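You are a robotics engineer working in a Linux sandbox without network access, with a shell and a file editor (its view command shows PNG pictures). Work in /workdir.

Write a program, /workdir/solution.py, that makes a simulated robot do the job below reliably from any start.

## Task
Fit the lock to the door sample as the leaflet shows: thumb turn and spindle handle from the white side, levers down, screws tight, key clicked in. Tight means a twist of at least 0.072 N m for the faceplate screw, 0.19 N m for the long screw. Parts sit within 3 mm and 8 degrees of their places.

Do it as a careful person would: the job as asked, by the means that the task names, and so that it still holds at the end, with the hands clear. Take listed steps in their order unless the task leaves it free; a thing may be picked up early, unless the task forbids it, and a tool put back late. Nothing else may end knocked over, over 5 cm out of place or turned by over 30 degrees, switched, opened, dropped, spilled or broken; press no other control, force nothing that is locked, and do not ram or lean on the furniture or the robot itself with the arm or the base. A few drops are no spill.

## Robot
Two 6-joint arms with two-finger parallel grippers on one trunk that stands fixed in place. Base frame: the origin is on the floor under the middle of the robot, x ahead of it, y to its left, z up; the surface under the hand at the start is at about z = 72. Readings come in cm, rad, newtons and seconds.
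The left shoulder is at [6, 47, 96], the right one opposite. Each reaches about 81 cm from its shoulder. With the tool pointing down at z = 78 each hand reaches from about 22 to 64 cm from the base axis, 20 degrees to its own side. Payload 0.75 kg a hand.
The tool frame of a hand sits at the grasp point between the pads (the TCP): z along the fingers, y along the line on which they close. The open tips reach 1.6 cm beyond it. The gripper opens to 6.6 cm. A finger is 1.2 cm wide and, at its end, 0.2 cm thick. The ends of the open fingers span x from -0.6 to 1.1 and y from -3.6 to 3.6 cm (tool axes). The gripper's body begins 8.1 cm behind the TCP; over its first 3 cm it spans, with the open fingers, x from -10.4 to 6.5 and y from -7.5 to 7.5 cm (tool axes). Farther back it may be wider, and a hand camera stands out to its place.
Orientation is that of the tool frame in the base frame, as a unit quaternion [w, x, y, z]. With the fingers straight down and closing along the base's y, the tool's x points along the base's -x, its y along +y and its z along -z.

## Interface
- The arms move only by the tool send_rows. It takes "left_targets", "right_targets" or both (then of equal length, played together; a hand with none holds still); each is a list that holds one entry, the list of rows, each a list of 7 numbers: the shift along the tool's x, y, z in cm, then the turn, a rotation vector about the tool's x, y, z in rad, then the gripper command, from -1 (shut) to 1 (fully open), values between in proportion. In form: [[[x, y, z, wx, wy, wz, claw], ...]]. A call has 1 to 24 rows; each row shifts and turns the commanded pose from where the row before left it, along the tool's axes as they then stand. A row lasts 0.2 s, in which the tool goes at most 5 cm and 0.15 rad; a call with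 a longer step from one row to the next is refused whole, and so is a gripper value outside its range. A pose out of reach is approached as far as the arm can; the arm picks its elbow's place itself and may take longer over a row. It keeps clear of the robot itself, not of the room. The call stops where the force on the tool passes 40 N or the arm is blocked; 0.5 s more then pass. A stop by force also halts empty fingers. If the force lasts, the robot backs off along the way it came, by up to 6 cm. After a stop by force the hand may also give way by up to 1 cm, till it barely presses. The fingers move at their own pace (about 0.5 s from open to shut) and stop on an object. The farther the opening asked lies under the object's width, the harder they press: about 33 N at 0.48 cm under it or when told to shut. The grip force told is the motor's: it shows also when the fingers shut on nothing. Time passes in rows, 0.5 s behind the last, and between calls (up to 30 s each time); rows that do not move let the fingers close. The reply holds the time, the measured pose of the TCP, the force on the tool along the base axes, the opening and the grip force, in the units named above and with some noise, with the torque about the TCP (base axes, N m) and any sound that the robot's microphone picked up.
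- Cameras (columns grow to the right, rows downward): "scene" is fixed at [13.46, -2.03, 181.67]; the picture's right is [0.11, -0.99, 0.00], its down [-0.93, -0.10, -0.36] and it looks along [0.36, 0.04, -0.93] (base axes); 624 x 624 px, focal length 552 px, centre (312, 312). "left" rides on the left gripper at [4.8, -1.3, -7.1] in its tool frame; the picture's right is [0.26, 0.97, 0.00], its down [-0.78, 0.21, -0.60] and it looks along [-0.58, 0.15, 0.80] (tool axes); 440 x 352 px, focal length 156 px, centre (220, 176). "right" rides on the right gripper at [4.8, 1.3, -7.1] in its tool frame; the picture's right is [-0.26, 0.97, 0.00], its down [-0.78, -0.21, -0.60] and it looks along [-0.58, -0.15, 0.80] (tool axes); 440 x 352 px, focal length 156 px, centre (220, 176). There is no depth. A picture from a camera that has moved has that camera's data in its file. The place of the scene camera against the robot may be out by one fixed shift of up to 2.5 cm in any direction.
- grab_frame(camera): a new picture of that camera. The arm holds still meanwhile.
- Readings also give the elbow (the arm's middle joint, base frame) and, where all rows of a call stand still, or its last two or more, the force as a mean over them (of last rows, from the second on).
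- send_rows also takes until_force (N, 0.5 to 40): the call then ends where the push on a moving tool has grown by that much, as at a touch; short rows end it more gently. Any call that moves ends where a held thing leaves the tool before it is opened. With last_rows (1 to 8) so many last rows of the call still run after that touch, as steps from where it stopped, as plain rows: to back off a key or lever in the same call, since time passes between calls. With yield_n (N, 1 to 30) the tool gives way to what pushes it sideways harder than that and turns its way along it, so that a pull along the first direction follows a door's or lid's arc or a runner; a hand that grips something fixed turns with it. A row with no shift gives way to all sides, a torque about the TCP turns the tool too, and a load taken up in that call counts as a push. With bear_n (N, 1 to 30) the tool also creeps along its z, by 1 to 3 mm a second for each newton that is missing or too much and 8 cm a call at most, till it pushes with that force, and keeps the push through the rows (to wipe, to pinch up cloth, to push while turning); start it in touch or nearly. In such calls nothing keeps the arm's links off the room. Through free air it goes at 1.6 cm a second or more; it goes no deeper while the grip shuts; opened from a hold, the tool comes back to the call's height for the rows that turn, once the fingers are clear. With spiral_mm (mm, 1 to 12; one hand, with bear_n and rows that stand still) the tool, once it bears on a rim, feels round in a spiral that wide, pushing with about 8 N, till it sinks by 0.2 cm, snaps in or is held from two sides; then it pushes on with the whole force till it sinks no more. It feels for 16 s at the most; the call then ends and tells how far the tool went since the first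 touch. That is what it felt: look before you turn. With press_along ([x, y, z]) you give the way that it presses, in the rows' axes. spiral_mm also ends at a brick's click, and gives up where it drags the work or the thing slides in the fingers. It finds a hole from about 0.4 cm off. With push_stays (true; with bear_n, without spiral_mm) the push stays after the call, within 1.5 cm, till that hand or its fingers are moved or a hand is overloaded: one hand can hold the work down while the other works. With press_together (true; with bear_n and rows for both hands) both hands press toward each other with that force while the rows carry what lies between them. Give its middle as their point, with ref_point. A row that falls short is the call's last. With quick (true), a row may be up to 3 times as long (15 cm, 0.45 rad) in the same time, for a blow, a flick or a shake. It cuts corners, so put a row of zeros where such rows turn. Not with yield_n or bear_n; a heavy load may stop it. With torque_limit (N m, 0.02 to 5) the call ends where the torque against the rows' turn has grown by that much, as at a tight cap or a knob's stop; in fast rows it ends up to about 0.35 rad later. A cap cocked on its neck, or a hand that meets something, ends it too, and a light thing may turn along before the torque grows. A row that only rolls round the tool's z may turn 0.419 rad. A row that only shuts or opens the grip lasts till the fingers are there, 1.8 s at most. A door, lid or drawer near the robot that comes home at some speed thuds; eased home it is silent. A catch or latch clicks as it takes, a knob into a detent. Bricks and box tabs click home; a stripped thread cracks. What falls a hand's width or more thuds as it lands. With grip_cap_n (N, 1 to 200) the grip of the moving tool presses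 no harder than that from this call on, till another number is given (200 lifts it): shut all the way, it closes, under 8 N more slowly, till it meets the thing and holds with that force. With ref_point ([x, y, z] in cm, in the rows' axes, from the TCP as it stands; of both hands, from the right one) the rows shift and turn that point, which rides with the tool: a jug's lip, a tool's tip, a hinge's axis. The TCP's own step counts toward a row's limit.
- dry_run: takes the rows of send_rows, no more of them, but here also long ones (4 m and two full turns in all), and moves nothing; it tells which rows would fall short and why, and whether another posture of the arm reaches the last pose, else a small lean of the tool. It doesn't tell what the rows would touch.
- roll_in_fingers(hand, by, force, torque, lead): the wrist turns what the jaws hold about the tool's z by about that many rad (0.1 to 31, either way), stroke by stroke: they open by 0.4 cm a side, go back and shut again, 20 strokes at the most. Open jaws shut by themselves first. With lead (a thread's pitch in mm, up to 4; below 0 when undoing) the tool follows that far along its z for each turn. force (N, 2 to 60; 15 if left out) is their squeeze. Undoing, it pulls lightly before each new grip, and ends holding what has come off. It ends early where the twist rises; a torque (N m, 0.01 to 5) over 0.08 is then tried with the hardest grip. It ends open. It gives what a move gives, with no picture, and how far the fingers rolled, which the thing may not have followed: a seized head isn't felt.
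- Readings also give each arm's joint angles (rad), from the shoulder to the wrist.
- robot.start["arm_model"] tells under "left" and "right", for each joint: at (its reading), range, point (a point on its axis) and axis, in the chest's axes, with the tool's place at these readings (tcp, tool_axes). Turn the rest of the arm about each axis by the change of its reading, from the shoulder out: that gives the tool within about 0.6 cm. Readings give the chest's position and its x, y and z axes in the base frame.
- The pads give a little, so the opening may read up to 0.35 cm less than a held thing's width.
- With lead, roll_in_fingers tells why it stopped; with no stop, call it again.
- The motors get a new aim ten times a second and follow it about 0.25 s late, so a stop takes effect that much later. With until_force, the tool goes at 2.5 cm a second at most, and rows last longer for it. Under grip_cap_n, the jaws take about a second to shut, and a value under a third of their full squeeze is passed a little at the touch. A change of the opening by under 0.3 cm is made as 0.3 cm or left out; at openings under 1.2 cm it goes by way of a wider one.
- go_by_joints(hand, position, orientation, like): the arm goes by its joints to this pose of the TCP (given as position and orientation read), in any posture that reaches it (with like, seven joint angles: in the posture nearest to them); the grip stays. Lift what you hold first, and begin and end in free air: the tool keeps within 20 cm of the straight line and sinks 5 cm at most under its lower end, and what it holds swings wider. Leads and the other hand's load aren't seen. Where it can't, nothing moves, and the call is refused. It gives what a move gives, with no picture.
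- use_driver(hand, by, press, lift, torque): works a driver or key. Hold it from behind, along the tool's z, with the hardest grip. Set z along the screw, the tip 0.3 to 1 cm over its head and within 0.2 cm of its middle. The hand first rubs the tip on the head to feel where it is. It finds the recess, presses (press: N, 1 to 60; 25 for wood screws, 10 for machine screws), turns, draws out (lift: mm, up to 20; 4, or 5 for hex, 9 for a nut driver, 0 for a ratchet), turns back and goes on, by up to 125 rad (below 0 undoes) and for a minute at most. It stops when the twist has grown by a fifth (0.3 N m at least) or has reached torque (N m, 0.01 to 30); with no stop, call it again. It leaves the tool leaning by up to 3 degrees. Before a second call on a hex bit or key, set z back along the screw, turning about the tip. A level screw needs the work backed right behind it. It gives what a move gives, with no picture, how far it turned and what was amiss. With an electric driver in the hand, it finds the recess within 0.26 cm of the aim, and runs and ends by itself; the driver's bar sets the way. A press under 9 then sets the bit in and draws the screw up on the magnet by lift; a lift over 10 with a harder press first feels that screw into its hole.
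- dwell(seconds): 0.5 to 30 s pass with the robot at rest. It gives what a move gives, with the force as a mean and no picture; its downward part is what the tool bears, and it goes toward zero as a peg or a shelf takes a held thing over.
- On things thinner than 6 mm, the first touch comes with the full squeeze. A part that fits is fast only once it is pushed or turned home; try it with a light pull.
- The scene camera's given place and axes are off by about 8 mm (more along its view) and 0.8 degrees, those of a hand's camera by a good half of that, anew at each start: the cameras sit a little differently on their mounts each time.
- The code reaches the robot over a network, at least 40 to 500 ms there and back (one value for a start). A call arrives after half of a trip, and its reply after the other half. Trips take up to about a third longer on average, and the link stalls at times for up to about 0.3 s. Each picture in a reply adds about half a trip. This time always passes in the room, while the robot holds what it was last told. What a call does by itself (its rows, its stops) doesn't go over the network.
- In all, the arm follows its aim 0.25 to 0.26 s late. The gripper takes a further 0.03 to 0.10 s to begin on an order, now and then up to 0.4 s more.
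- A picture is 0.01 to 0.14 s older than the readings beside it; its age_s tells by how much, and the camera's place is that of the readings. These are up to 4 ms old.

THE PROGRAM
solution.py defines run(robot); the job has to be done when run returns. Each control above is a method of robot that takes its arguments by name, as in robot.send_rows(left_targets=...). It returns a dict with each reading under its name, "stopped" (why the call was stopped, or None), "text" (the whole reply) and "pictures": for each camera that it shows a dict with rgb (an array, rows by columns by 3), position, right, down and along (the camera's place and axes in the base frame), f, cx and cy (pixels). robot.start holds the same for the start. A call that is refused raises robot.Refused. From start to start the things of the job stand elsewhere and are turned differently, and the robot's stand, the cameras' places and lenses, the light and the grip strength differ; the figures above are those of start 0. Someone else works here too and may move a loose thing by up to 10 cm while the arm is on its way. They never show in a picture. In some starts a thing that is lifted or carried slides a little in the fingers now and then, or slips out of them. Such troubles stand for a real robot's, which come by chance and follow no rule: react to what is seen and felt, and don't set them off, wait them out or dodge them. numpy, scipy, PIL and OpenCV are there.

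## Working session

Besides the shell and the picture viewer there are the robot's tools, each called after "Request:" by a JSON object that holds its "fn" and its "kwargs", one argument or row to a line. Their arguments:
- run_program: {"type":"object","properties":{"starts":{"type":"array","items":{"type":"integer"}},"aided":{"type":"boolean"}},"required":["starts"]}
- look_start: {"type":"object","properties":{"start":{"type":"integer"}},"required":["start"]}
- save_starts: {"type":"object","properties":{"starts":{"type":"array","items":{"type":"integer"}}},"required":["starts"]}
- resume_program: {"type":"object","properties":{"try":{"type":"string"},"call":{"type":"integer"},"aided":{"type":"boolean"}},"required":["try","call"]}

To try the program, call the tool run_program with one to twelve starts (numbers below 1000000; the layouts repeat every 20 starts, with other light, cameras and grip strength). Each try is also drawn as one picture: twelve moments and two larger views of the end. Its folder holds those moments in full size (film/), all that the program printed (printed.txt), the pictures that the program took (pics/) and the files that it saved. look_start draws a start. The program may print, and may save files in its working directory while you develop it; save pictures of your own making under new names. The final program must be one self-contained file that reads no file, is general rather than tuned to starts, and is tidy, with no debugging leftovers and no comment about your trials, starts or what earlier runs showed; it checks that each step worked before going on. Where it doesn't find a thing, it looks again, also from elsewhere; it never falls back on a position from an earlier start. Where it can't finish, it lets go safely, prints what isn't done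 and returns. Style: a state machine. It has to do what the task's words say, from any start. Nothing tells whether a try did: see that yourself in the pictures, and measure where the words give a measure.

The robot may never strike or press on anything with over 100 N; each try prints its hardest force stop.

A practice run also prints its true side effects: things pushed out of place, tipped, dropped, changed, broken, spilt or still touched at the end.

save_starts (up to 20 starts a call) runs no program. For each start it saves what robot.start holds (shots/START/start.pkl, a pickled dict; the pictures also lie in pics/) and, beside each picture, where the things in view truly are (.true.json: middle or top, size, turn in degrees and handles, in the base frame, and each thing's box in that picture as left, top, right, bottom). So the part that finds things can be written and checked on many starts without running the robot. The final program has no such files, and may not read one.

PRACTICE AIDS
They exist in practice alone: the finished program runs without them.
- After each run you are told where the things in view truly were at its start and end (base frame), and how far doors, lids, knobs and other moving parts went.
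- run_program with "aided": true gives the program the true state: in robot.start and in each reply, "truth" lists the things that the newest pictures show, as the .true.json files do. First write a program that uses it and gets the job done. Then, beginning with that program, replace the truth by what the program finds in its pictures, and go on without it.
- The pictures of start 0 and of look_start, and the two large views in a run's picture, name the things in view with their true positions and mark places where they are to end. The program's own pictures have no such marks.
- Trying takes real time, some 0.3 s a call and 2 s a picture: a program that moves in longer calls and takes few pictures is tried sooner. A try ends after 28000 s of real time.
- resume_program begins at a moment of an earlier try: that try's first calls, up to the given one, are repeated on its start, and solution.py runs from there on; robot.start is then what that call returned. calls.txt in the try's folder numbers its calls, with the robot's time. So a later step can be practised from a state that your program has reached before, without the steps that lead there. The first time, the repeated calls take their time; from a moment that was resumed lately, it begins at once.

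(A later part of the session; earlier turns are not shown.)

Request:
{"fn": "run_program", "kwargs": {
  "starts": [40,41,42,44,45,56],
  "aided": true
}}

```text
start 40: the program ran to its end; ended at 157 s after 75 calls; force stops 1, the hardest at 40 N; side effects: none; picture: runs/071_start40/film.png
truly, at the start (base frame, cm): mortise lock middle [51.9, 18.2, 77.5], turned -72.0 degrees; lock cylinder middle [58.0, 41.4, 74.5], turned -154.0 degrees; spindle handle middle [43.4, 37.2, 72.9], turned 12.0 degrees; socket handle middle [35.9, -19.5, 72.9], turned 26.0 degrees; door key middle [68.4, -18.6, 74.4], turned -98.0 degrees; door sample middle [52.0, 0.0, 81.2], turned -90.0 degrees; lock holder middle [51.9, 18.2, 74.0], turned -72.0 degrees; screw stand middle [49.0, -37.5, 74.2], turned -57.0 degrees
truly, at the end (base frame, cm): mortise lock middle [52.1, 0.0, 87.7], turned -90.0 degrees; lock cylinder middle [58.0, 41.4, 74.5], turned -154.0 degrees; spindle handle middle [43.4, 37.2, 72.9], turned 12.0 degrees; socket handle middle [35.9, -19.5, 72.9], turned 26.0 degrees; door key middle [68.4, -18.6, 74.4], turned -98.0 degrees; door sample middle [52.0, 0.0, 81.2], turned -90.0 degrees; lock holder middle [51.8, 18.2, 74.0], turned -72.0 degrees; key rest middle [68.3, -18.7, 73.0], turned -98.0 degrees; leaflet middle [80.3, 26.9, 85.3], turned -96.0 degrees; cylinder rest middle [58.5, 40.4, 73.0], turned -87.0 degrees
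truly, parts that move: way bar (green end pushed in: it drives in; red: o slides from -5 (shut) to 5 (open) mm: 5 at the start, 5 to 5 on the way, 5 at the end; electric cross screwdriver shaft turns from 0 (shut) to 360 (open) degrees: -0 at the start, -0 to -0 on the way, -0 at the end
FAIL develop > stage > park > travel > _logged_follow > follow > send <run_path>.Trouble: stopped in row 5 (left hand): the force on the tool passed its limit at 40 N (the readings are from after the stop) (hand on the other arm); the commanded pose is now the measured one

start 41: the program ran to its end; ended at 726 s after 368 calls; force stops 0; side effects: wj door is still touched; wj cylinder is still touched; picture: runs/071_start41/film.png
truly, at the start (base frame, cm): mortise lock middle [51.2, 12.8, 77.5], turned -69.0 degrees; lock cylinder middle [49.5, 31.5, 74.5], turned -153.0 degrees; spindle handle middle [37.1, 30.6, 72.9], turned -2.0 degrees; socket handle middle [35.1, -19.9, 72.9], turned 4.0 degrees; door key middle [50.5, -25.0, 74.4], turned -93.0 degrees; faceplate screw middle [47.1, -31.7, 76.8], turned -81.0 degrees; faceplate screw middle [47.7, -35.7, 76.8], turned -81.0 degrees; long screw middle [48.3, -39.7, 75.4], turned -81.0 degrees; lock holder middle [51.2, 12.8, 74.0], turned -69.0 degrees; door sample middle [52.0, -5.0, 81.2], turned -90.0 degrees; cylinder rest middle [50.0, 30.6, 73.0], turned -86.0 degrees; electric cross screwdriver middle [59.7, -37.1, 87.9], turned -76.0 degrees; key rest middle [50.5, -25.2, 73.0], turned -93.0 degrees; screw stand middle [47.7, -35.7, 74.2], turned -81.0 degrees; way bar (green end pushed in: it drives in; red: o middle [59.2, -37.2, 82.8], slid to 0.5 (shut -0.5, open 0.5)
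truly, at the end (base frame, cm): mortise lock middle [52.1, -5.1, 87.7], turned -90.0 degrees; lock cylinder middle [48.1, -3.6, 85.5], turned 92.0 degrees; spindle handle middle [37.1, 30.6, 72.9], turned -2.0 degrees; socket handle middle [35.1, -19.9, 72.9], turned 4.0 degrees; door key middle [50.5, -25.0, 74.4], turned -93.0 degrees; faceplate screw middle [41.9, -5.0, 89.7], turned -175.0 degrees; long screw middle [48.3, -39.7, 75.4], turned -81.0 degrees; door sample middle [52.0, -5.0, 81.2], turned -90.0 degrees; lock holder middle [51.2, 12.8, 74.0], turned -69.0 degrees; key rest middle [50.5, -25.2, 73.0], turned -93.0 degrees; cylinder rest middle [50.0, 30.6, 73.0], turned -86.0 degrees; electric cross screwdriver middle [59.6, -37.0, 87.9], turned -60.0 degrees; screw stand middle [47.7, -35.7, 74.2], turned -81.0 degrees; way bar (green end pushed in: it drives in; red: o middle [59.2, -37.2, 82.8], slid to 0.5 (shut -0.5, open 0.5); electric cross screwdriver shaft middle [59.8, -36.9, 77.5], turned to -4674.8 degrees (shut 0.0, open 360.0); tool block middle [59.8, -36.9, 75.5], turned -76.0 degrees
truly, parts that move: way bar (green end pushed in: it drives in; red: o slides from -5 (shut) to 5 (open) mm: 5 at the start, 5 to 5 on the way, 5 at the end; electric cross screwdriver shaft turns from 0 (shut) to 360 (open) degrees: -0 at the start, -4674.8 to -0 on the way, -4674.8 at the end
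FAIL develop > fit_cylinder > fit_level > send_home > press > bear > lean > _logged_follow > follow > send > rest > call > call > _answer Refused: it found no way there; nothing moved

start 42: the program ran to its end; ended at 426 s after 212 calls; force stops 0; side effects: wj lock tools power is still touched; picture: runs/071_start42/film.png
truly, at the start (base frame, cm): mortise lock middle [48.0, 20.5, 77.5], turned -108.0 degrees; lock cylinder middle [66.7, 45.1, 74.5], turned -172.0 degrees; spindle handle middle [46.3, 42.5, 72.9], turned 5.0 degrees; socket handle middle [40.4, -14.0, 72.9], turned -10.0 degrees; door key middle [64.3, -18.7, 74.4], turned -83.0 degrees; faceplate screw middle [41.8, -29.1, 76.8], turned -82.0 degrees; faceplate screw middle [42.4, -33.1, 76.8], turned -82.0 degrees; long screw middle [43.0, -37.0, 75.4], turned -82.0 degrees; lock holder middle [48.0, 20.5, 74.0], turned -108.0 degrees; door sample middle [57.0, 5.0, 81.2], turned -90.0 degrees; electric cross screwdriver middle [57.9, -33.7, 87.9], turned -68.0 degrees; screw stand middle [42.4, -33.1, 74.2], turned -82.0 degrees; way bar (green end pushed in: it drives in; red: o middle [57.5, -33.9, 82.8], slid to 0.5 (shut -0.5, open 0.5); electric cross screwdriver shaft middle [58.0, -33.7, 77.5], turned to -0.0 degrees (shut 0.0, open 360.0); key rest middle [64.3, -18.9, 73.0], turned -83.0 degrees; tool block middle [58.0, -33.6, 75.5], turned -68.0 degrees
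truly, at the end (base frame, cm): mortise lock middle [50.6, 5.1, 87.7], turned -90.0 degrees; lock cylinder middle [66.7, 45.1, 74.5], turned -172.0 degrees; spindle handle middle [46.3, 42.5, 72.9], turned 5.0 degrees; socket handle middle [40.4, -14.0, 72.9], turned -10.0 degrees; faceplate screw middle [40.4, 5.2, 90.2], turned -170.0 degrees; faceplate screw middle [60.6, 5.1, 90.2], turned -130.0 degrees; long screw middle [43.0, -37.0, 75.4], turned -82.0 degrees; electric cross screwdriver middle [58.0, -33.7, 95.8], turned -67.0 degrees; way bar (green end pushed in: it drives in; red: o middle [57.6, -33.9, 90.8], slid to 0.5 (shut -0.5, open 0.5); electric cross screwdriver shaft middle [58.1, -33.7, 85.4], turned to -0.0 degrees (shut 0.0, open 360.0); tool block middle [58.0, -33.6, 75.5], turned -68.0 degrees; screw stand middle [42.4, -33.1, 74.2], turned -82.0 degrees; key rest middle [64.3, -18.9, 73.0], turned -83.0 degrees; pencil middle [90.0, -41.0, 72.4], turned -80.0 degrees; tape measure middle [92.0, -22.0, 75.3], turned -70.0 degrees; door sample middle [50.5, 5.1, 81.2], turned -90.0 degrees
truly, parts that move: way bar (green end pushed in: it drives in; red: o slides from -5 (shut) to 5 (open) mm: 5 at the start, 5 to 5 on the way, 5 at the end; electric cross screwdriver shaft turns from 0 (shut) to 360 (open) degrees: -0 at the start, -0 to -0 on the way, -0 at the end
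FAIL develop > <lambda> > drive > fetch > travel > route <run_path>.Trouble: the right arm finds no free way

start 44: the program ran to its end; ended at 289 s after 121 calls; force stops 0; side effects: wj case is still touched; picture: runs/071_start44/film.png
truly, at the start (base frame, cm): mortise lock middle [48.1, 12.3, 77.5], turned -116.0 degrees; lock cylinder middle [65.7, 34.1, 74.5], turned -122.0 degrees; spindle handle middle [50.6, 36.4, 72.9], turned 19.0 degrees; socket handle middle [49.7, -21.6, 72.9], turned 27.0 degrees; door key middle [67.1, -17.9, 74.4], turned -87.0 degrees; faceplate screw middle [44.6, -31.4, 76.8], turned -88.0 degrees; faceplate screw middle [44.7, -35.4, 76.8], turned -88.0 degrees; long screw middle [44.8, -39.4, 75.4], turned -88.0 degrees; door sample middle [57.0, -5.0, 81.2], turned -90.0 degrees; lock holder middle [48.1, 12.3, 74.0], turned -116.0 degrees; screw stand middle [44.7, -35.4, 74.2], turned -88.0 degrees; electric cross screwdriver middle [70.8, -31.0, 87.9], turned -86.0 degrees; key rest middle [67.1, -18.1, 73.0], turned -87.0 degrees; way bar (green end pushed in: it drives in; red: o middle [70.3, -31.0, 82.8], slid to 0.5 (shut -0.5, open 0.5)
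truly, at the end (base frame, cm): mortise lock middle [53.4, -4.5, 91.6], turned -89.0 degrees; lock cylinder middle [65.7, 34.1, 74.5], turned -122.0 degrees; spindle handle middle [50.6, 36.4, 72.9], turned 19.0 degrees; socket handle middle [49.7, -21.6, 72.9], turned 27.0 degrees; door key middle [67.1, -17.9, 74.4], turned -87.0 degrees; faceplate screw middle [44.6, -31.4, 76.8], turned -88.0 degrees; faceplate screw middle [44.7, -35.4, 76.8], turned -88.0 degrees; long screw middle [44.8, -39.4, 75.4], turned -88.0 degrees; door sample middle [53.2, -4.7, 81.2], turned -89.0 degrees; lock holder middle [48.0, 12.2, 74.0], turned -115.0 degrees; key rest middle [67.1, -18.1, 73.0], turned -87.0 degrees; electric cross screwdriver middle [70.8, -31.0, 87.9], turned -86.0 degrees; way bar (green end pushed in: it drives in; red: o middle [70.3, -31.0, 82.8], slid to 0.5 (shut -0.5, open 0.5); electric cross screwdriver shaft middle [70.9, -31.0, 77.5], turned to -0.0 degrees (shut 0.0, open 360.0); tool block middle [70.9, -31.0, 75.5], turned -86.0 degrees; screw stand middle [44.7, -35.4, 74.2], turned -88.0 degrees
truly, parts that move: way bar (green end pushed in: it drives in; red: o slides from -5 (shut) to 5 (open) mm: 5 at the start, 5 to 5 on the way, 5 at the end; electric cross screwdriver shaft turns from 0 (shut) to 360 (open) degrees: -0 at the start, -0 to -0 on the way, -0 at the end
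FAIL develop > fit_lock <run_path>.Trouble: the lock sticks in its mortise

start 45: the program ran to its end; ended at 434 s after 186 calls; force stops 0; side effects: wj lock tools power is still touched; picture: runs/071_start45/film.png
truly, at the start (base frame, cm): mortise lock middle [54.8, 26.2, 77.5], turned -106.0 degrees; lock cylinder middle [55.3, 42.5, 74.5], turned -175.0 degrees; spindle handle middle [39.7, 40.7, 72.9], turned -7.0 degrees; socket handle middle [52.7, -14.6, 72.9], turned 21.0 degrees; door key middle [67.0, -17.1, 74.4], turned -93.0 degrees; faceplate screw middle [43.7, -31.9, 76.8], turned -104.0 degrees; long screw middle [42.7, -35.8, 75.4], turned -104.0 degrees; door sample middle [57.0, 5.0, 81.2], turned -90.0 degrees; electric cross screwdriver middle [57.4, -27.1, 87.9], turned -79.0 degrees; lock holder middle [54.8, 26.2, 74.0], turned -106.0 degrees; way bar (green end pushed in: it drives in; red: o middle [57.0, -27.2, 82.8], slid to 0.5 (shut -0.5, open 0.5); screw stand middle [43.7, -31.9, 74.2], turned -104.0 degrees; tool block middle [57.6, -27.1, 75.5], turned -79.0 degrees; cylinder rest middle [55.4, 41.4, 73.0], turned -108.0 degrees; key rest middle [67.0, -17.3, 73.0], turned -93.0 degrees
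truly, at the end (base frame, cm): mortise lock middle [50.9, 5.0, 87.7], turned -92.0 degrees; lock cylinder middle [55.3, 42.5, 74.5], turned -175.0 degrees; spindle handle middle [39.7, 40.7, 72.9], turned -7.0 degrees; socket handle middle [52.7, -14.6, 72.9], turned 21.0 degrees; door key middle [67.0, -17.1, 74.4], turned -93.0 degrees; faceplate screw middle [61.0, 4.6, 90.2], turned -124.0 degrees; electric cross screwdriver middle [57.5, -27.3, 95.9], turned -80.0 degrees; way bar (green end pushed in: it drives in; red: o middle [57.0, -27.4, 90.9], slid to 0.5 (shut -0.5, open 0.5); electric cross screwdriver shaft middle [57.5, -27.2, 85.5], turned to -0.0 degrees (shut 0.0, open 360.0); tool block middle [57.5, -27.1, 75.5], turned -79.0 degrees; screw stand middle [43.7, -31.9, 74.2], turned -104.0 degrees; key rest middle [67.0, -17.3, 73.0], turned -93.0 degrees; door sample middle [50.9, 5.0, 81.2], turned -92.0 degrees; tape measure middle [92.0, -22.0, 75.3], turned -70.0 degrees; cylinder rest middle [55.4, 41.4, 73.0], turned -108.0 degrees; lock holder middle [54.7, 26.1, 74.0], turned -106.0 degrees
truly, parts that move: way bar (green end pushed in: it drives in; red: o slides from -5 (shut) to 5 (open) mm: 5 at the start, 5 to 5 on the way, 5 at the end; electric cross screwdriver shaft turns from 0 (shut) to 360 (open) degrees: -0 at the start, -0 to -0 on the way, -0 at the end
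FAIL develop > <lambda> > drive > fetch > travel > route <run_path>.Trouble: the right arm finds no free way

start 56: the program ran to its end; ended at 523 s after 264 calls; force stops 1, the hardest at 40 N; side effects: wj lock tools power is still touched; picture: runs/071_start56/film.png
truly, at the start (base frame, cm): mortise lock middle [53.9, 23.6, 77.5], turned -98.0 degrees; lock cylinder middle [70.4, 36.3, 74.5], turned -141.0 degrees; spindle handle middle [52.6, 41.7, 72.9], turned 29.0 degrees; socket handle middle [50.1, -8.9, 72.9], turned 9.0 degrees; door key middle [60.5, -19.6, 74.4], turned -74.0 degrees; screw stand middle [46.5, -26.3, 74.2], turned -54.0 degrees; electric cross screwdriver middle [61.8, -34.7, 87.9], turned -59.0 degrees; key rest middle [60.6, -19.7, 73.0], turned -74.0 degrees; door sample middle [62.0, 5.0, 81.2], turned -90.0 degrees; way bar (green end pushed in: it drives in; red: o middle [61.4, -34.9, 82.8], slid to 0.5 (shut -0.5, open 0.5); tool block middle [61.9, -34.6, 75.5], turned -59.0 degrees
truly, at the end (base frame, cm): mortise lock middle [51.9, 5.2, 87.7], turned -89.0 degrees; lock cylinder middle [70.4, 36.3, 74.5], turned -141.0 degrees; spindle handle middle [52.6, 41.7, 72.9], turned 29.0 degrees; socket handle middle [50.1, -8.9, 72.9], turned 9.0 degrees; door key middle [60.5, -19.6, 74.4], turned -74.0 degrees; faceplate screw middle [62.0, 5.4, 89.7], turned -104.0 degrees; electric cross screwdriver middle [64.4, 0.7, 101.9], turned -29.0 degrees; way bar (green end pushed in: it drives in; red: o middle [64.0, -0.5, 97.0], slid to 0.5 (shut -0.5, open 0.5); electric cross screwdriver shaft middle [64.1, -0.8, 91.6], turned to -4670.0 degrees (shut 0.0, open 360.0); door sample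 middle [51.9, 5.2, 81.2], turned -89.0 degrees; key rest middle [60.6, -19.7, 73.0], turned -74.0 degrees; lock holder middle [53.9, 23.6, 74.0], turned -98.0 degrees; screw stand middle [46.5, -26.3, 74.2], turned -54.0 degrees; tool block middle [61.9, -34.6, 75.5], turned -59.0 degrees
truly, parts that move: way bar (green end pushed in: it drives in; red: o slides from -5 (shut) to 5 (open) mm: 5 at the start, 5 to 5 on the way, 5 at the end; electric cross screwdriver shaft turns from 0 (shut) to 360 (open) degrees: -0 at the start, -4670 to -0 on the way, -4670 at the end
FAIL develop > <lambda> > stow_driver > fetch > travel > _logged_follow > follow > send <run_path>.Trouble: stopped in row 6 (right hand): the force on the tool passed its limit at 40 N (the readings are from after the stop); the commanded pose is now the measured one
```

```bash
cd /workdir && wc -l src/*.py && cat lg.sh && cat mk.py && cat hooks.py && cat e0.py && cat e1.py
```

```text
   95 src/10_geometry.py
  151 src/20_shape.py
  201 src/30_models.py
  231 src/40_vision.py
  134 src/50_scene.py
   82 src/55_kinematics.py
  386 src/58_arm.py
  182 src/60_grasps.py
  221 src/70_job.py
  249 src/80_steps.py
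 1932 total
# lg.sh RUN [starts...] : condensed logs
r=$1; shift
for s in "$@"; do echo "--- $s"; grep -v '^  File\|^    \|^Traceback\|^\[\|^<run_path\|^$\|^cpu\|^== fail\|^== drawn\|^== surveyed\|^FAIL' runs/${r}_start$s/full.txt | cut -c1-${W:-230} | grep -v "${X:-zzz}"; done
import sys,glob,base64,pickle,re
# mk.py [exp.py] [runs/NNN/ck_name.pkl]  -> solution.py ; no args -> final build
src=''.join(open(f).read() for f in sorted(glob.glob('/workdir/src/*.py')))
if len(sys.argv)>1:
    res='None'
    if len(sys.argv)>2:
        d=open(sys.argv[2],'rb').read(); res=repr(base64.b64encode(d).decode())
        run,name=re.match(r'(.*)/ck_(.*)\.pkl',sys.argv[2]).groups()
        print([l for l in open(run+'/full.txt') if l.startswith('== '+name+' ')])
    src+=open('/workdir/hooks.py').read()+'\n\n'+open('/workdir/e0.py').read()+open(sys.argv[1]).read()+'\nRESUME='+res+'\n'
compile(src,'solution.py','exec'); open('/workdir/solution.py','w').write(src)


# ---------------- development hooks ----------------
import pickle, io, os, time, traceback, base64
np.set_printoptions(precision=2, suppress=True, linewidth=170)
DEV = dict(fits=[], calls=0, clock=0, truth={}, shots=[], log=[], pics=[], verbose=False)


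_print = print
def print(*a):
    with open('full.txt', 'a') as f: _print(*a, file=f)
def brief(*a): print(*a); _print(*a)


class Counted:
    def __init__(s, robot): s._r = robot; s.start = robot.start; s.Refused = robot.Refused
    def __getattr__(s, n):
        f = getattr(s._r, n)
        def g(**k):
            r = f(**k); DEV['calls'] += 1; DEV['clock'] = r.get('clock', DEV.get('clock'))
            for t in r.get('truth') or []: DEV['truth'][t['name']] = t
            if r.get('truth'): DEV['last'] = r['truth']
            if n != 'grab_frame':
                extra = [l for l in r['text'].split('\n') if not l.startswith(('left_', 'right_', 'clock', 'chest', 'truth', 'stops so far', 'left joints allow', 'right joints allow'))]
                if extra: print('  [%d] %s' % (DEV['calls'], ' | '.join(extra)[:400]))
            return r
        return g


class Pk(pickle.Pickler):
    def persistent_id(s, o):
        if isinstance(o, Counted): return 'robot'
        if isinstance(o, type) and globals().get(o.__name__) is o and o.__module__ == __name__: return o.__name__
    def reducer_override(s, o):
        if type(o).__module__ == __name__ and not isinstance(o, type) and hasattr(o, '__dict__') and not callable(o):
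            return object.__new__, (type(o),), o.__dict__
        return NotImplemented


def unpickle(data, robot=None):
    u = pickle.Unpickler(io.BytesIO(data)); u.persistent_load = lambda n: robot if n == 'robot' else globals()[n]
    return u.load()


def checkpoint(job, name):
    with open('ck_%s.pkl' % name, 'wb') as f: Pk(f).dump(dict(job=job, calls=DEV['calls'], truth=DEV['truth']))
    print('== %s  call %d  t=%s  cpu %.0f' % (name, DEV['calls'], DEV.get('clock'), time.process_time()))


def fmt(step): return '[%s | %s]' % (' '.join('%.2f' % v for v in step[:3]), ' '.join('%.1f' % v for v in np.degrees(step[3:])))


def draw(picture, shape, where, solids, label):
    S = Sighting(picture, shape, where, solids); H, W = picture.free.shape; px = S.pixels
    box = (0, 0, W, H) if len(px) < 3 else (max(0, int(px[:, 0].min()) - 20), max(0, int(px[:, 1].min()) - 20), min(W, int(px[:, 0].max()) + 20), min(H, int(px[:, 1].max()) + 20))
    s = min(440 / (box[2] - box[0]), 330 / (box[3] - box[1]))
    im = cv2.resize(picture.rgb.astype(np.uint8)[box[1]:box[3], box[0]:box[2]], None, fx=s, fy=s, interpolation=cv2.INTER_CUBIC)
    if len(px) >= 3:
        o, c = S.measure(2)
        for (u, v), oo, cc in zip(px, o, c):
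            cv2.circle(im, (int(((u - box[0] + .5) * s - .5) * 8), int(((v - box[1] + .5) * s - .5) * 8)), 6, (0, 255, 0) if abs(oo) < .8 and cc > .4 else (255, 0, 255), -1, cv2.LINE_AA, 3)
    cv2.putText(im, label, (3, 14), 0, .45, (0, 0, 0), 3); cv2.putText(im, label, (3, 14), 0, .45, (255, 255, 0), 1)
    return im


_fit, _sight = Scene.fit, Scene.sight
def _kept_fit(self, views, thing, *a):
    r = _fit(self, views, thing, *a); DEV['fits'].append(r); return r
def _logged_sight(self, views, thing):
    DEV['fits'] = []; guess = thing.pose; solids = [self.solids(without=[thing]) + arm.other.solids() for arm in views]; tools = [arm.tool.pose for arm in views]
    seen = _sight(self, views, thing); F = DEV['fits']
    wide = len(F) > 1 and F[1][0].support > F[0][0].support + .07; fit, _, spread = F[int(wide)]
    step = fit.steps(guess); n = len(DEV['shots']); chi = np.sqrt(step @ np.linalg.solve(spread, step))
    if DEV.get('fitlog', False) or wide or not seen or chi > 5:
        print('  fit%d c%d %s %s %.2f/%.0f %s chi %.1f%s%s' % (n, DEV['calls'], ''.join(arm.name[0] for arm in views), thing.name, fit.support, fit.extent, fmt(step[:6]), chi, ' SHIFT(%.2f)' % F[0][0].support if wide else '', '' if seen else ' UNSEEN'))
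    os.makedirs('fits', exist_ok=True)
    for i, (arm, picture) in enumerate(views.items()):
        cv2.imwrite('fits/%03d.jpg' % (n + i), draw(picture, thing.shape, fit.poses[i], solids[i], '%d %s %s %.2f' % (n + i, arm.name[0], thing.name, fit.support))[:, :, ::-1], [1, 90]); DEV['shots'].append(n + i)
        DEV['pics'].append(dict(n=n + i, group=n, f=picture.f, rgb=cv2.imencode('.png', picture.rgb.astype(np.uint8))[1] if DEV.get('keep', True) else None, free=np.packbits(picture.free), camera=picture.camera.copy(), name=thing.name, guess=guess, spread=spread, pose=fit.poses[i], support=fit.support, solids=solids[i], arm=arm.name, tool=tools[i]))
    return seen
Scene.fit, Scene.sight = _kept_fit, _logged_sight


def snap(arm, name):
    cv2.imwrite('%s.png' % name, arm.look().rgb.astype(np.uint8)[:, :, ::-1])


def true_pose(name):
    T = DEV['truth']; t = T[name]; c = np.array(t['centre'], float); R = turn(Z * (t['yaw'] + 90) * DEG)
    if name == 'lock cylinder':
        R = turn(Z * (T['cylinder rest']['yaw'] + 90) * DEG); return pose(c + R @ [.5, -1.3, 0], R)
    if name == 'door key': return pose(c + R @ [0, .15, 0], R)
    if name == 'spindle handle': return pose(c, turn(Z * t['yaw'] * DEG) @ turn(-Y * np.pi / 2)) @ pose((0, 1, 4.95))
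    if name == 'socket handle': return pose(c, turn(Z * (t['yaw'] + 180) * DEG) @ turn(Y * np.pi / 2)) @ pose((0, -2.8, 4.95))
    c[2] = {'mortise lock': 80.3, 'electric cross screwdriver': 72.6, 'screw stand': 76.5}.get(name, 72)
    return pose(c, R)


def run(robot):
    robot = Counted(robot)
    for t in robot.start.get('truth') or []: DEV['truth'][t['name']] = t
    try:
        if RESUME:
            saved = unpickle(base64.b64decode(RESUME), robot); job = saved['job']; DEV['calls'] = saved['calls']; DEV['truth'] = saved['truth']; reshape(job)
        else:
            job = Job(robot)
        develop(job)
    except Exception:
        if 'job' in locals(): checkpoint(job, 'fail')
        print(traceback.format_exc()); brief('FAIL', ' > '.join(f.name for f in traceback.extract_tb(__import__('sys').exc_info()[2]) if len(f.name) > 3)[-200:], traceback.format_exc().split('\n')[-2])
    finally:
        pickle.dump(DEV['pics'], open('fits.pkl', 'wb')); pickle.dump(DEV['log'], open('log.pkl', 'wb'))
        print('cpu %.0f' % time.process_time())


_follow = Arm.follow
def _logged_follow(self, targets, *a, **k):
    before = self.joints; r = _follow(self, targets, *a, **k)
    if DEV['verbose']:
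        f = lambda v: ' '.join('%5.1f' % x for x in v * 1e3)
        print('   c%d want %s | got %s | lag %s' % (DEV['calls'], f(self.target - before), f(self.joints - before), f(self.aim - self.joints)))
    return r
Arm.follow = _logged_follow
NAMES = {'door': 'door sample', 'lock': 'mortise lock', 'cylinder': 'lock cylinder', 'key': 'door key', 'driver': 'electric cross screwdriver', 'stand': 'screw stand', 'spindle': 'spindle handle', 'socket': 'socket handle', 'leaflet': 'leaflet'}
def survey(job):
    for arm in job.scene.arms:
        for x, y, lean in ((45, 16, 0.5), (60, 28, 0.45), (46, 38, 0.35)):
            arm.travel(arm.nearest(pose((x, -y * arm.sense, 104), axes((lean, 0, -1), -X)), arm.joints))
            r = job.robot.grab_frame(camera=arm.name)
            DEV['log'].append(dict(arm=arm.name, reply={k: v for k, v in r.items() if k != 'text'}, joints=arm.joints, opening=arm.opening))
    DEV['log'].append(dict(start=job.robot.start, truth=dict(DEV['truth'])))
    if 'cylinder rest' not in DEV['truth']:
        a = job.left; c = DEV['truth']['lock cylinder']['centre']; job.watch(a, [c], (1, -.2, -1.3), 20); a.look(); job.park(a)
    for a, n in NAMES.items():
        if n in DEV['truth']: job.note(getattr(job, a), true_pose(n), .3, 2)
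    job.gauge_door(); job.door_place = job.door.pose[:3, 3]

DEV['last'] = []
def T(*words):
    return [(t['centre'], t.get('yaw'), t.get('tilt')) for t in DEV['last'] if any(w in t['name'] for w in words)]

def zoom(arm, point, name, r=40):
    p = arm.look(); u, v = p.project(np.asarray(point))[0].astype(int); u, v = np.clip(u, r, 440 - r), np.clip(v, r, 352 - r)
    im = cv2.resize(p.rgb[v - r:v + r, u - r:u + r].astype(np.uint8), (400, 400), interpolation=cv2.INTER_CUBIC)
    cv2.imwrite('%s.png' % name, im[:, :, ::-1])

def reshape(job):
    class R: start = {**job.robot.start, 'pictures': {a.name: a.lens for a in job.scene.arms}}
    keep = dict(DEV); sight, Scene.sight = Scene.sight, lambda *a: None; new = Job(R); Scene.sight = sight
    for a, b in zip(job.scene.frames, new.scene.frames):
        if isinstance(a, Thing):
            for k in ('shape', 'grasps', 'weight', 'centre'):
                if hasattr(b, k): setattr(a, k, getattr(b, k))
    for k, v in new.__dict__.items(): job.__dict__.setdefault(k, v)
    for a in job.scene.arms: a.__dict__.setdefault('backing', None)
    job.scene.__dict__.setdefault('clicks', 0)
    job.door.shape = door_shape(job.lock.parent is job.door)

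def logged(cls, name, after):
    f = getattr(cls, name)
    def g(self, *a, **k):
        r = f(self, *a, **k); t = after(self, r, *a, **k)
        if t: print(t)
        return r
    setattr(cls, name, g)

def desc(tool):
    a = tool[:3, 2]; return '%.0f/%.0f%s' % (np.degrees(np.arctan2(a[1], a[0])), np.degrees(np.arcsin(-a[2])), 'u' if tool[2, 0] > 0 else 'd')

logged(Arm, 'haul', lambda s, r, *a, **k: ' haul left %.2f' % r)
logged(Bench, 'take', lambda s, r, arm, part, grasp, q: ' took %s %s w%.2f %s q%s' % (arm.name[0], part.name, arm.opening, desc(arm.tool.pose), arm.joints.round(1)))
_follow2 = Arm.follow
def _f2(self, targets, pace=4.0, **k):
    before = DEV['course'].miss() if pace < .1 else None; r = _follow2(self, targets, pace, **k)
    if pace < .1: c = DEV['course']; print(' enter', before + [0, 0, c.entry], c.miss() + [0, 0, c.entry], desc(self.tool.pose))
    return r
Arm.follow = _f2
logged(Course, '__init__', lambda s, r, *a, **k: DEV.update(course=s))
logged(Job, 'stir', lambda s, r, c, *a: ' stirred %s -> %s' % (a[0], c.miss()))
logged(Bench, 'see', lambda s, r, arms, *t: t[-1] is s.lock and s.lock.parent is s.door and len(t) == 2 and ' lock at %s' % fmt(difference(s.lock.local, pose(DOOR_TOP * Z))))
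def quiet(arm, *words):
    arm.look(); return T(*words)
_lean2 = Arm.lean
def _l2(self, goal, way, force=np.zeros(3)):
    r = _lean2(self, goal, way, force)
    if DEV.get('each'): DEV['each'](self)
    if DEV.get('course') and self.load is DEV['course'].part:
        m = DEV['course'].miss(); DEV.setdefault('trail', []).append('%.2f@%.0f(%.0f,%.0f)' % (-m[2], np.linalg.norm(force), 10 * m[0], 10 * m[1]))
    return r
Arm.lean = _l2
def trailed(name):
    f = getattr(Job, name)
    def g(self, course, *a, **k):
        DEV['trail'] = []
        try: return f(self, course, *a, **k)
        finally: print(' ' + name, ' '.join(DEV['trail']))
    setattr(Job, name, g)
trailed('slide'); trailed('press'); trailed('draw_bit')
def stage(job, name, *words):
    print(T(*words)); job.park(job.left); job.park(job.right); checkpoint(job, name)
def _tr(self, *a):
    Exception.__init__(self, *a); print(' TROUBLE c%d' % DEV['calls'], *a)
Trouble.__init__ = _tr
_oversee = Job.oversee
def _ov(self, course, distance):
    r = _oversee(self, course, distance)
    if not r: checkpoint(self, 'blind%d' % DEV['calls'])
    return r
Job.oversee = _ov
logged(Job, 'send_home', lambda s, r, c, *a: ' seat %s %s' % (c.miss(), [t[0] for t in T(c.part.name.split()[0], 'door s')]))
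def squeeze(job):
    arm = job.right; c = DEV['course']
    for n in (12, 18, 25):
        r = arm.call(job.robot.send_rows, left_targets=[[[0] * 6 + [-1]] * 12], right_targets=[[[0] * 6 + [-1]] * 12], bear_n=n, press_together=True)
        brief('squeeze', n, c.miss(), [t[0] for t in quiet(arm, 'handle', 'door s')], r['stopped'])
    job.left.rest(); job.right.rest()
def develop(job):
    s = job.screws
    unb = Bench.unbrace
    def ub(self, arm):
        if DEV['course'].part is job.socket: squeeze(job)
        unb(self, arm)
    Bench.unbrace = ub
    steps = [('surveyed', lambda: survey(job)), ('drawn', job.draw_door), ('lock', job.fit_lock), ('screw0', lambda: job.set_screw(s[0], -PILOT_X)), ('screws', lambda: job.set_screw(s[1], PILOT_X)),
             ('driven', lambda: (job.drive(s[0]), job.drive(s[1]), job.stow_driver())), ('cylinder', job.fit_cylinder), ('long', lambda: job.set_screw(s[2], LONG_SCREW_X)),
             ('tight', lambda: (job.drive(s[2]), job.stow_driver())), ('spindle', job.fit_spindle), ('socket', job.fit_socket), ('key', job.fit_key), ('end', job.return_door)]
    for name, step in steps[getattr(job, 'at', 0):]:
        step(); job.at = getattr(job, 'at', 0) + 1; stage(job, name, 'door s')
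```

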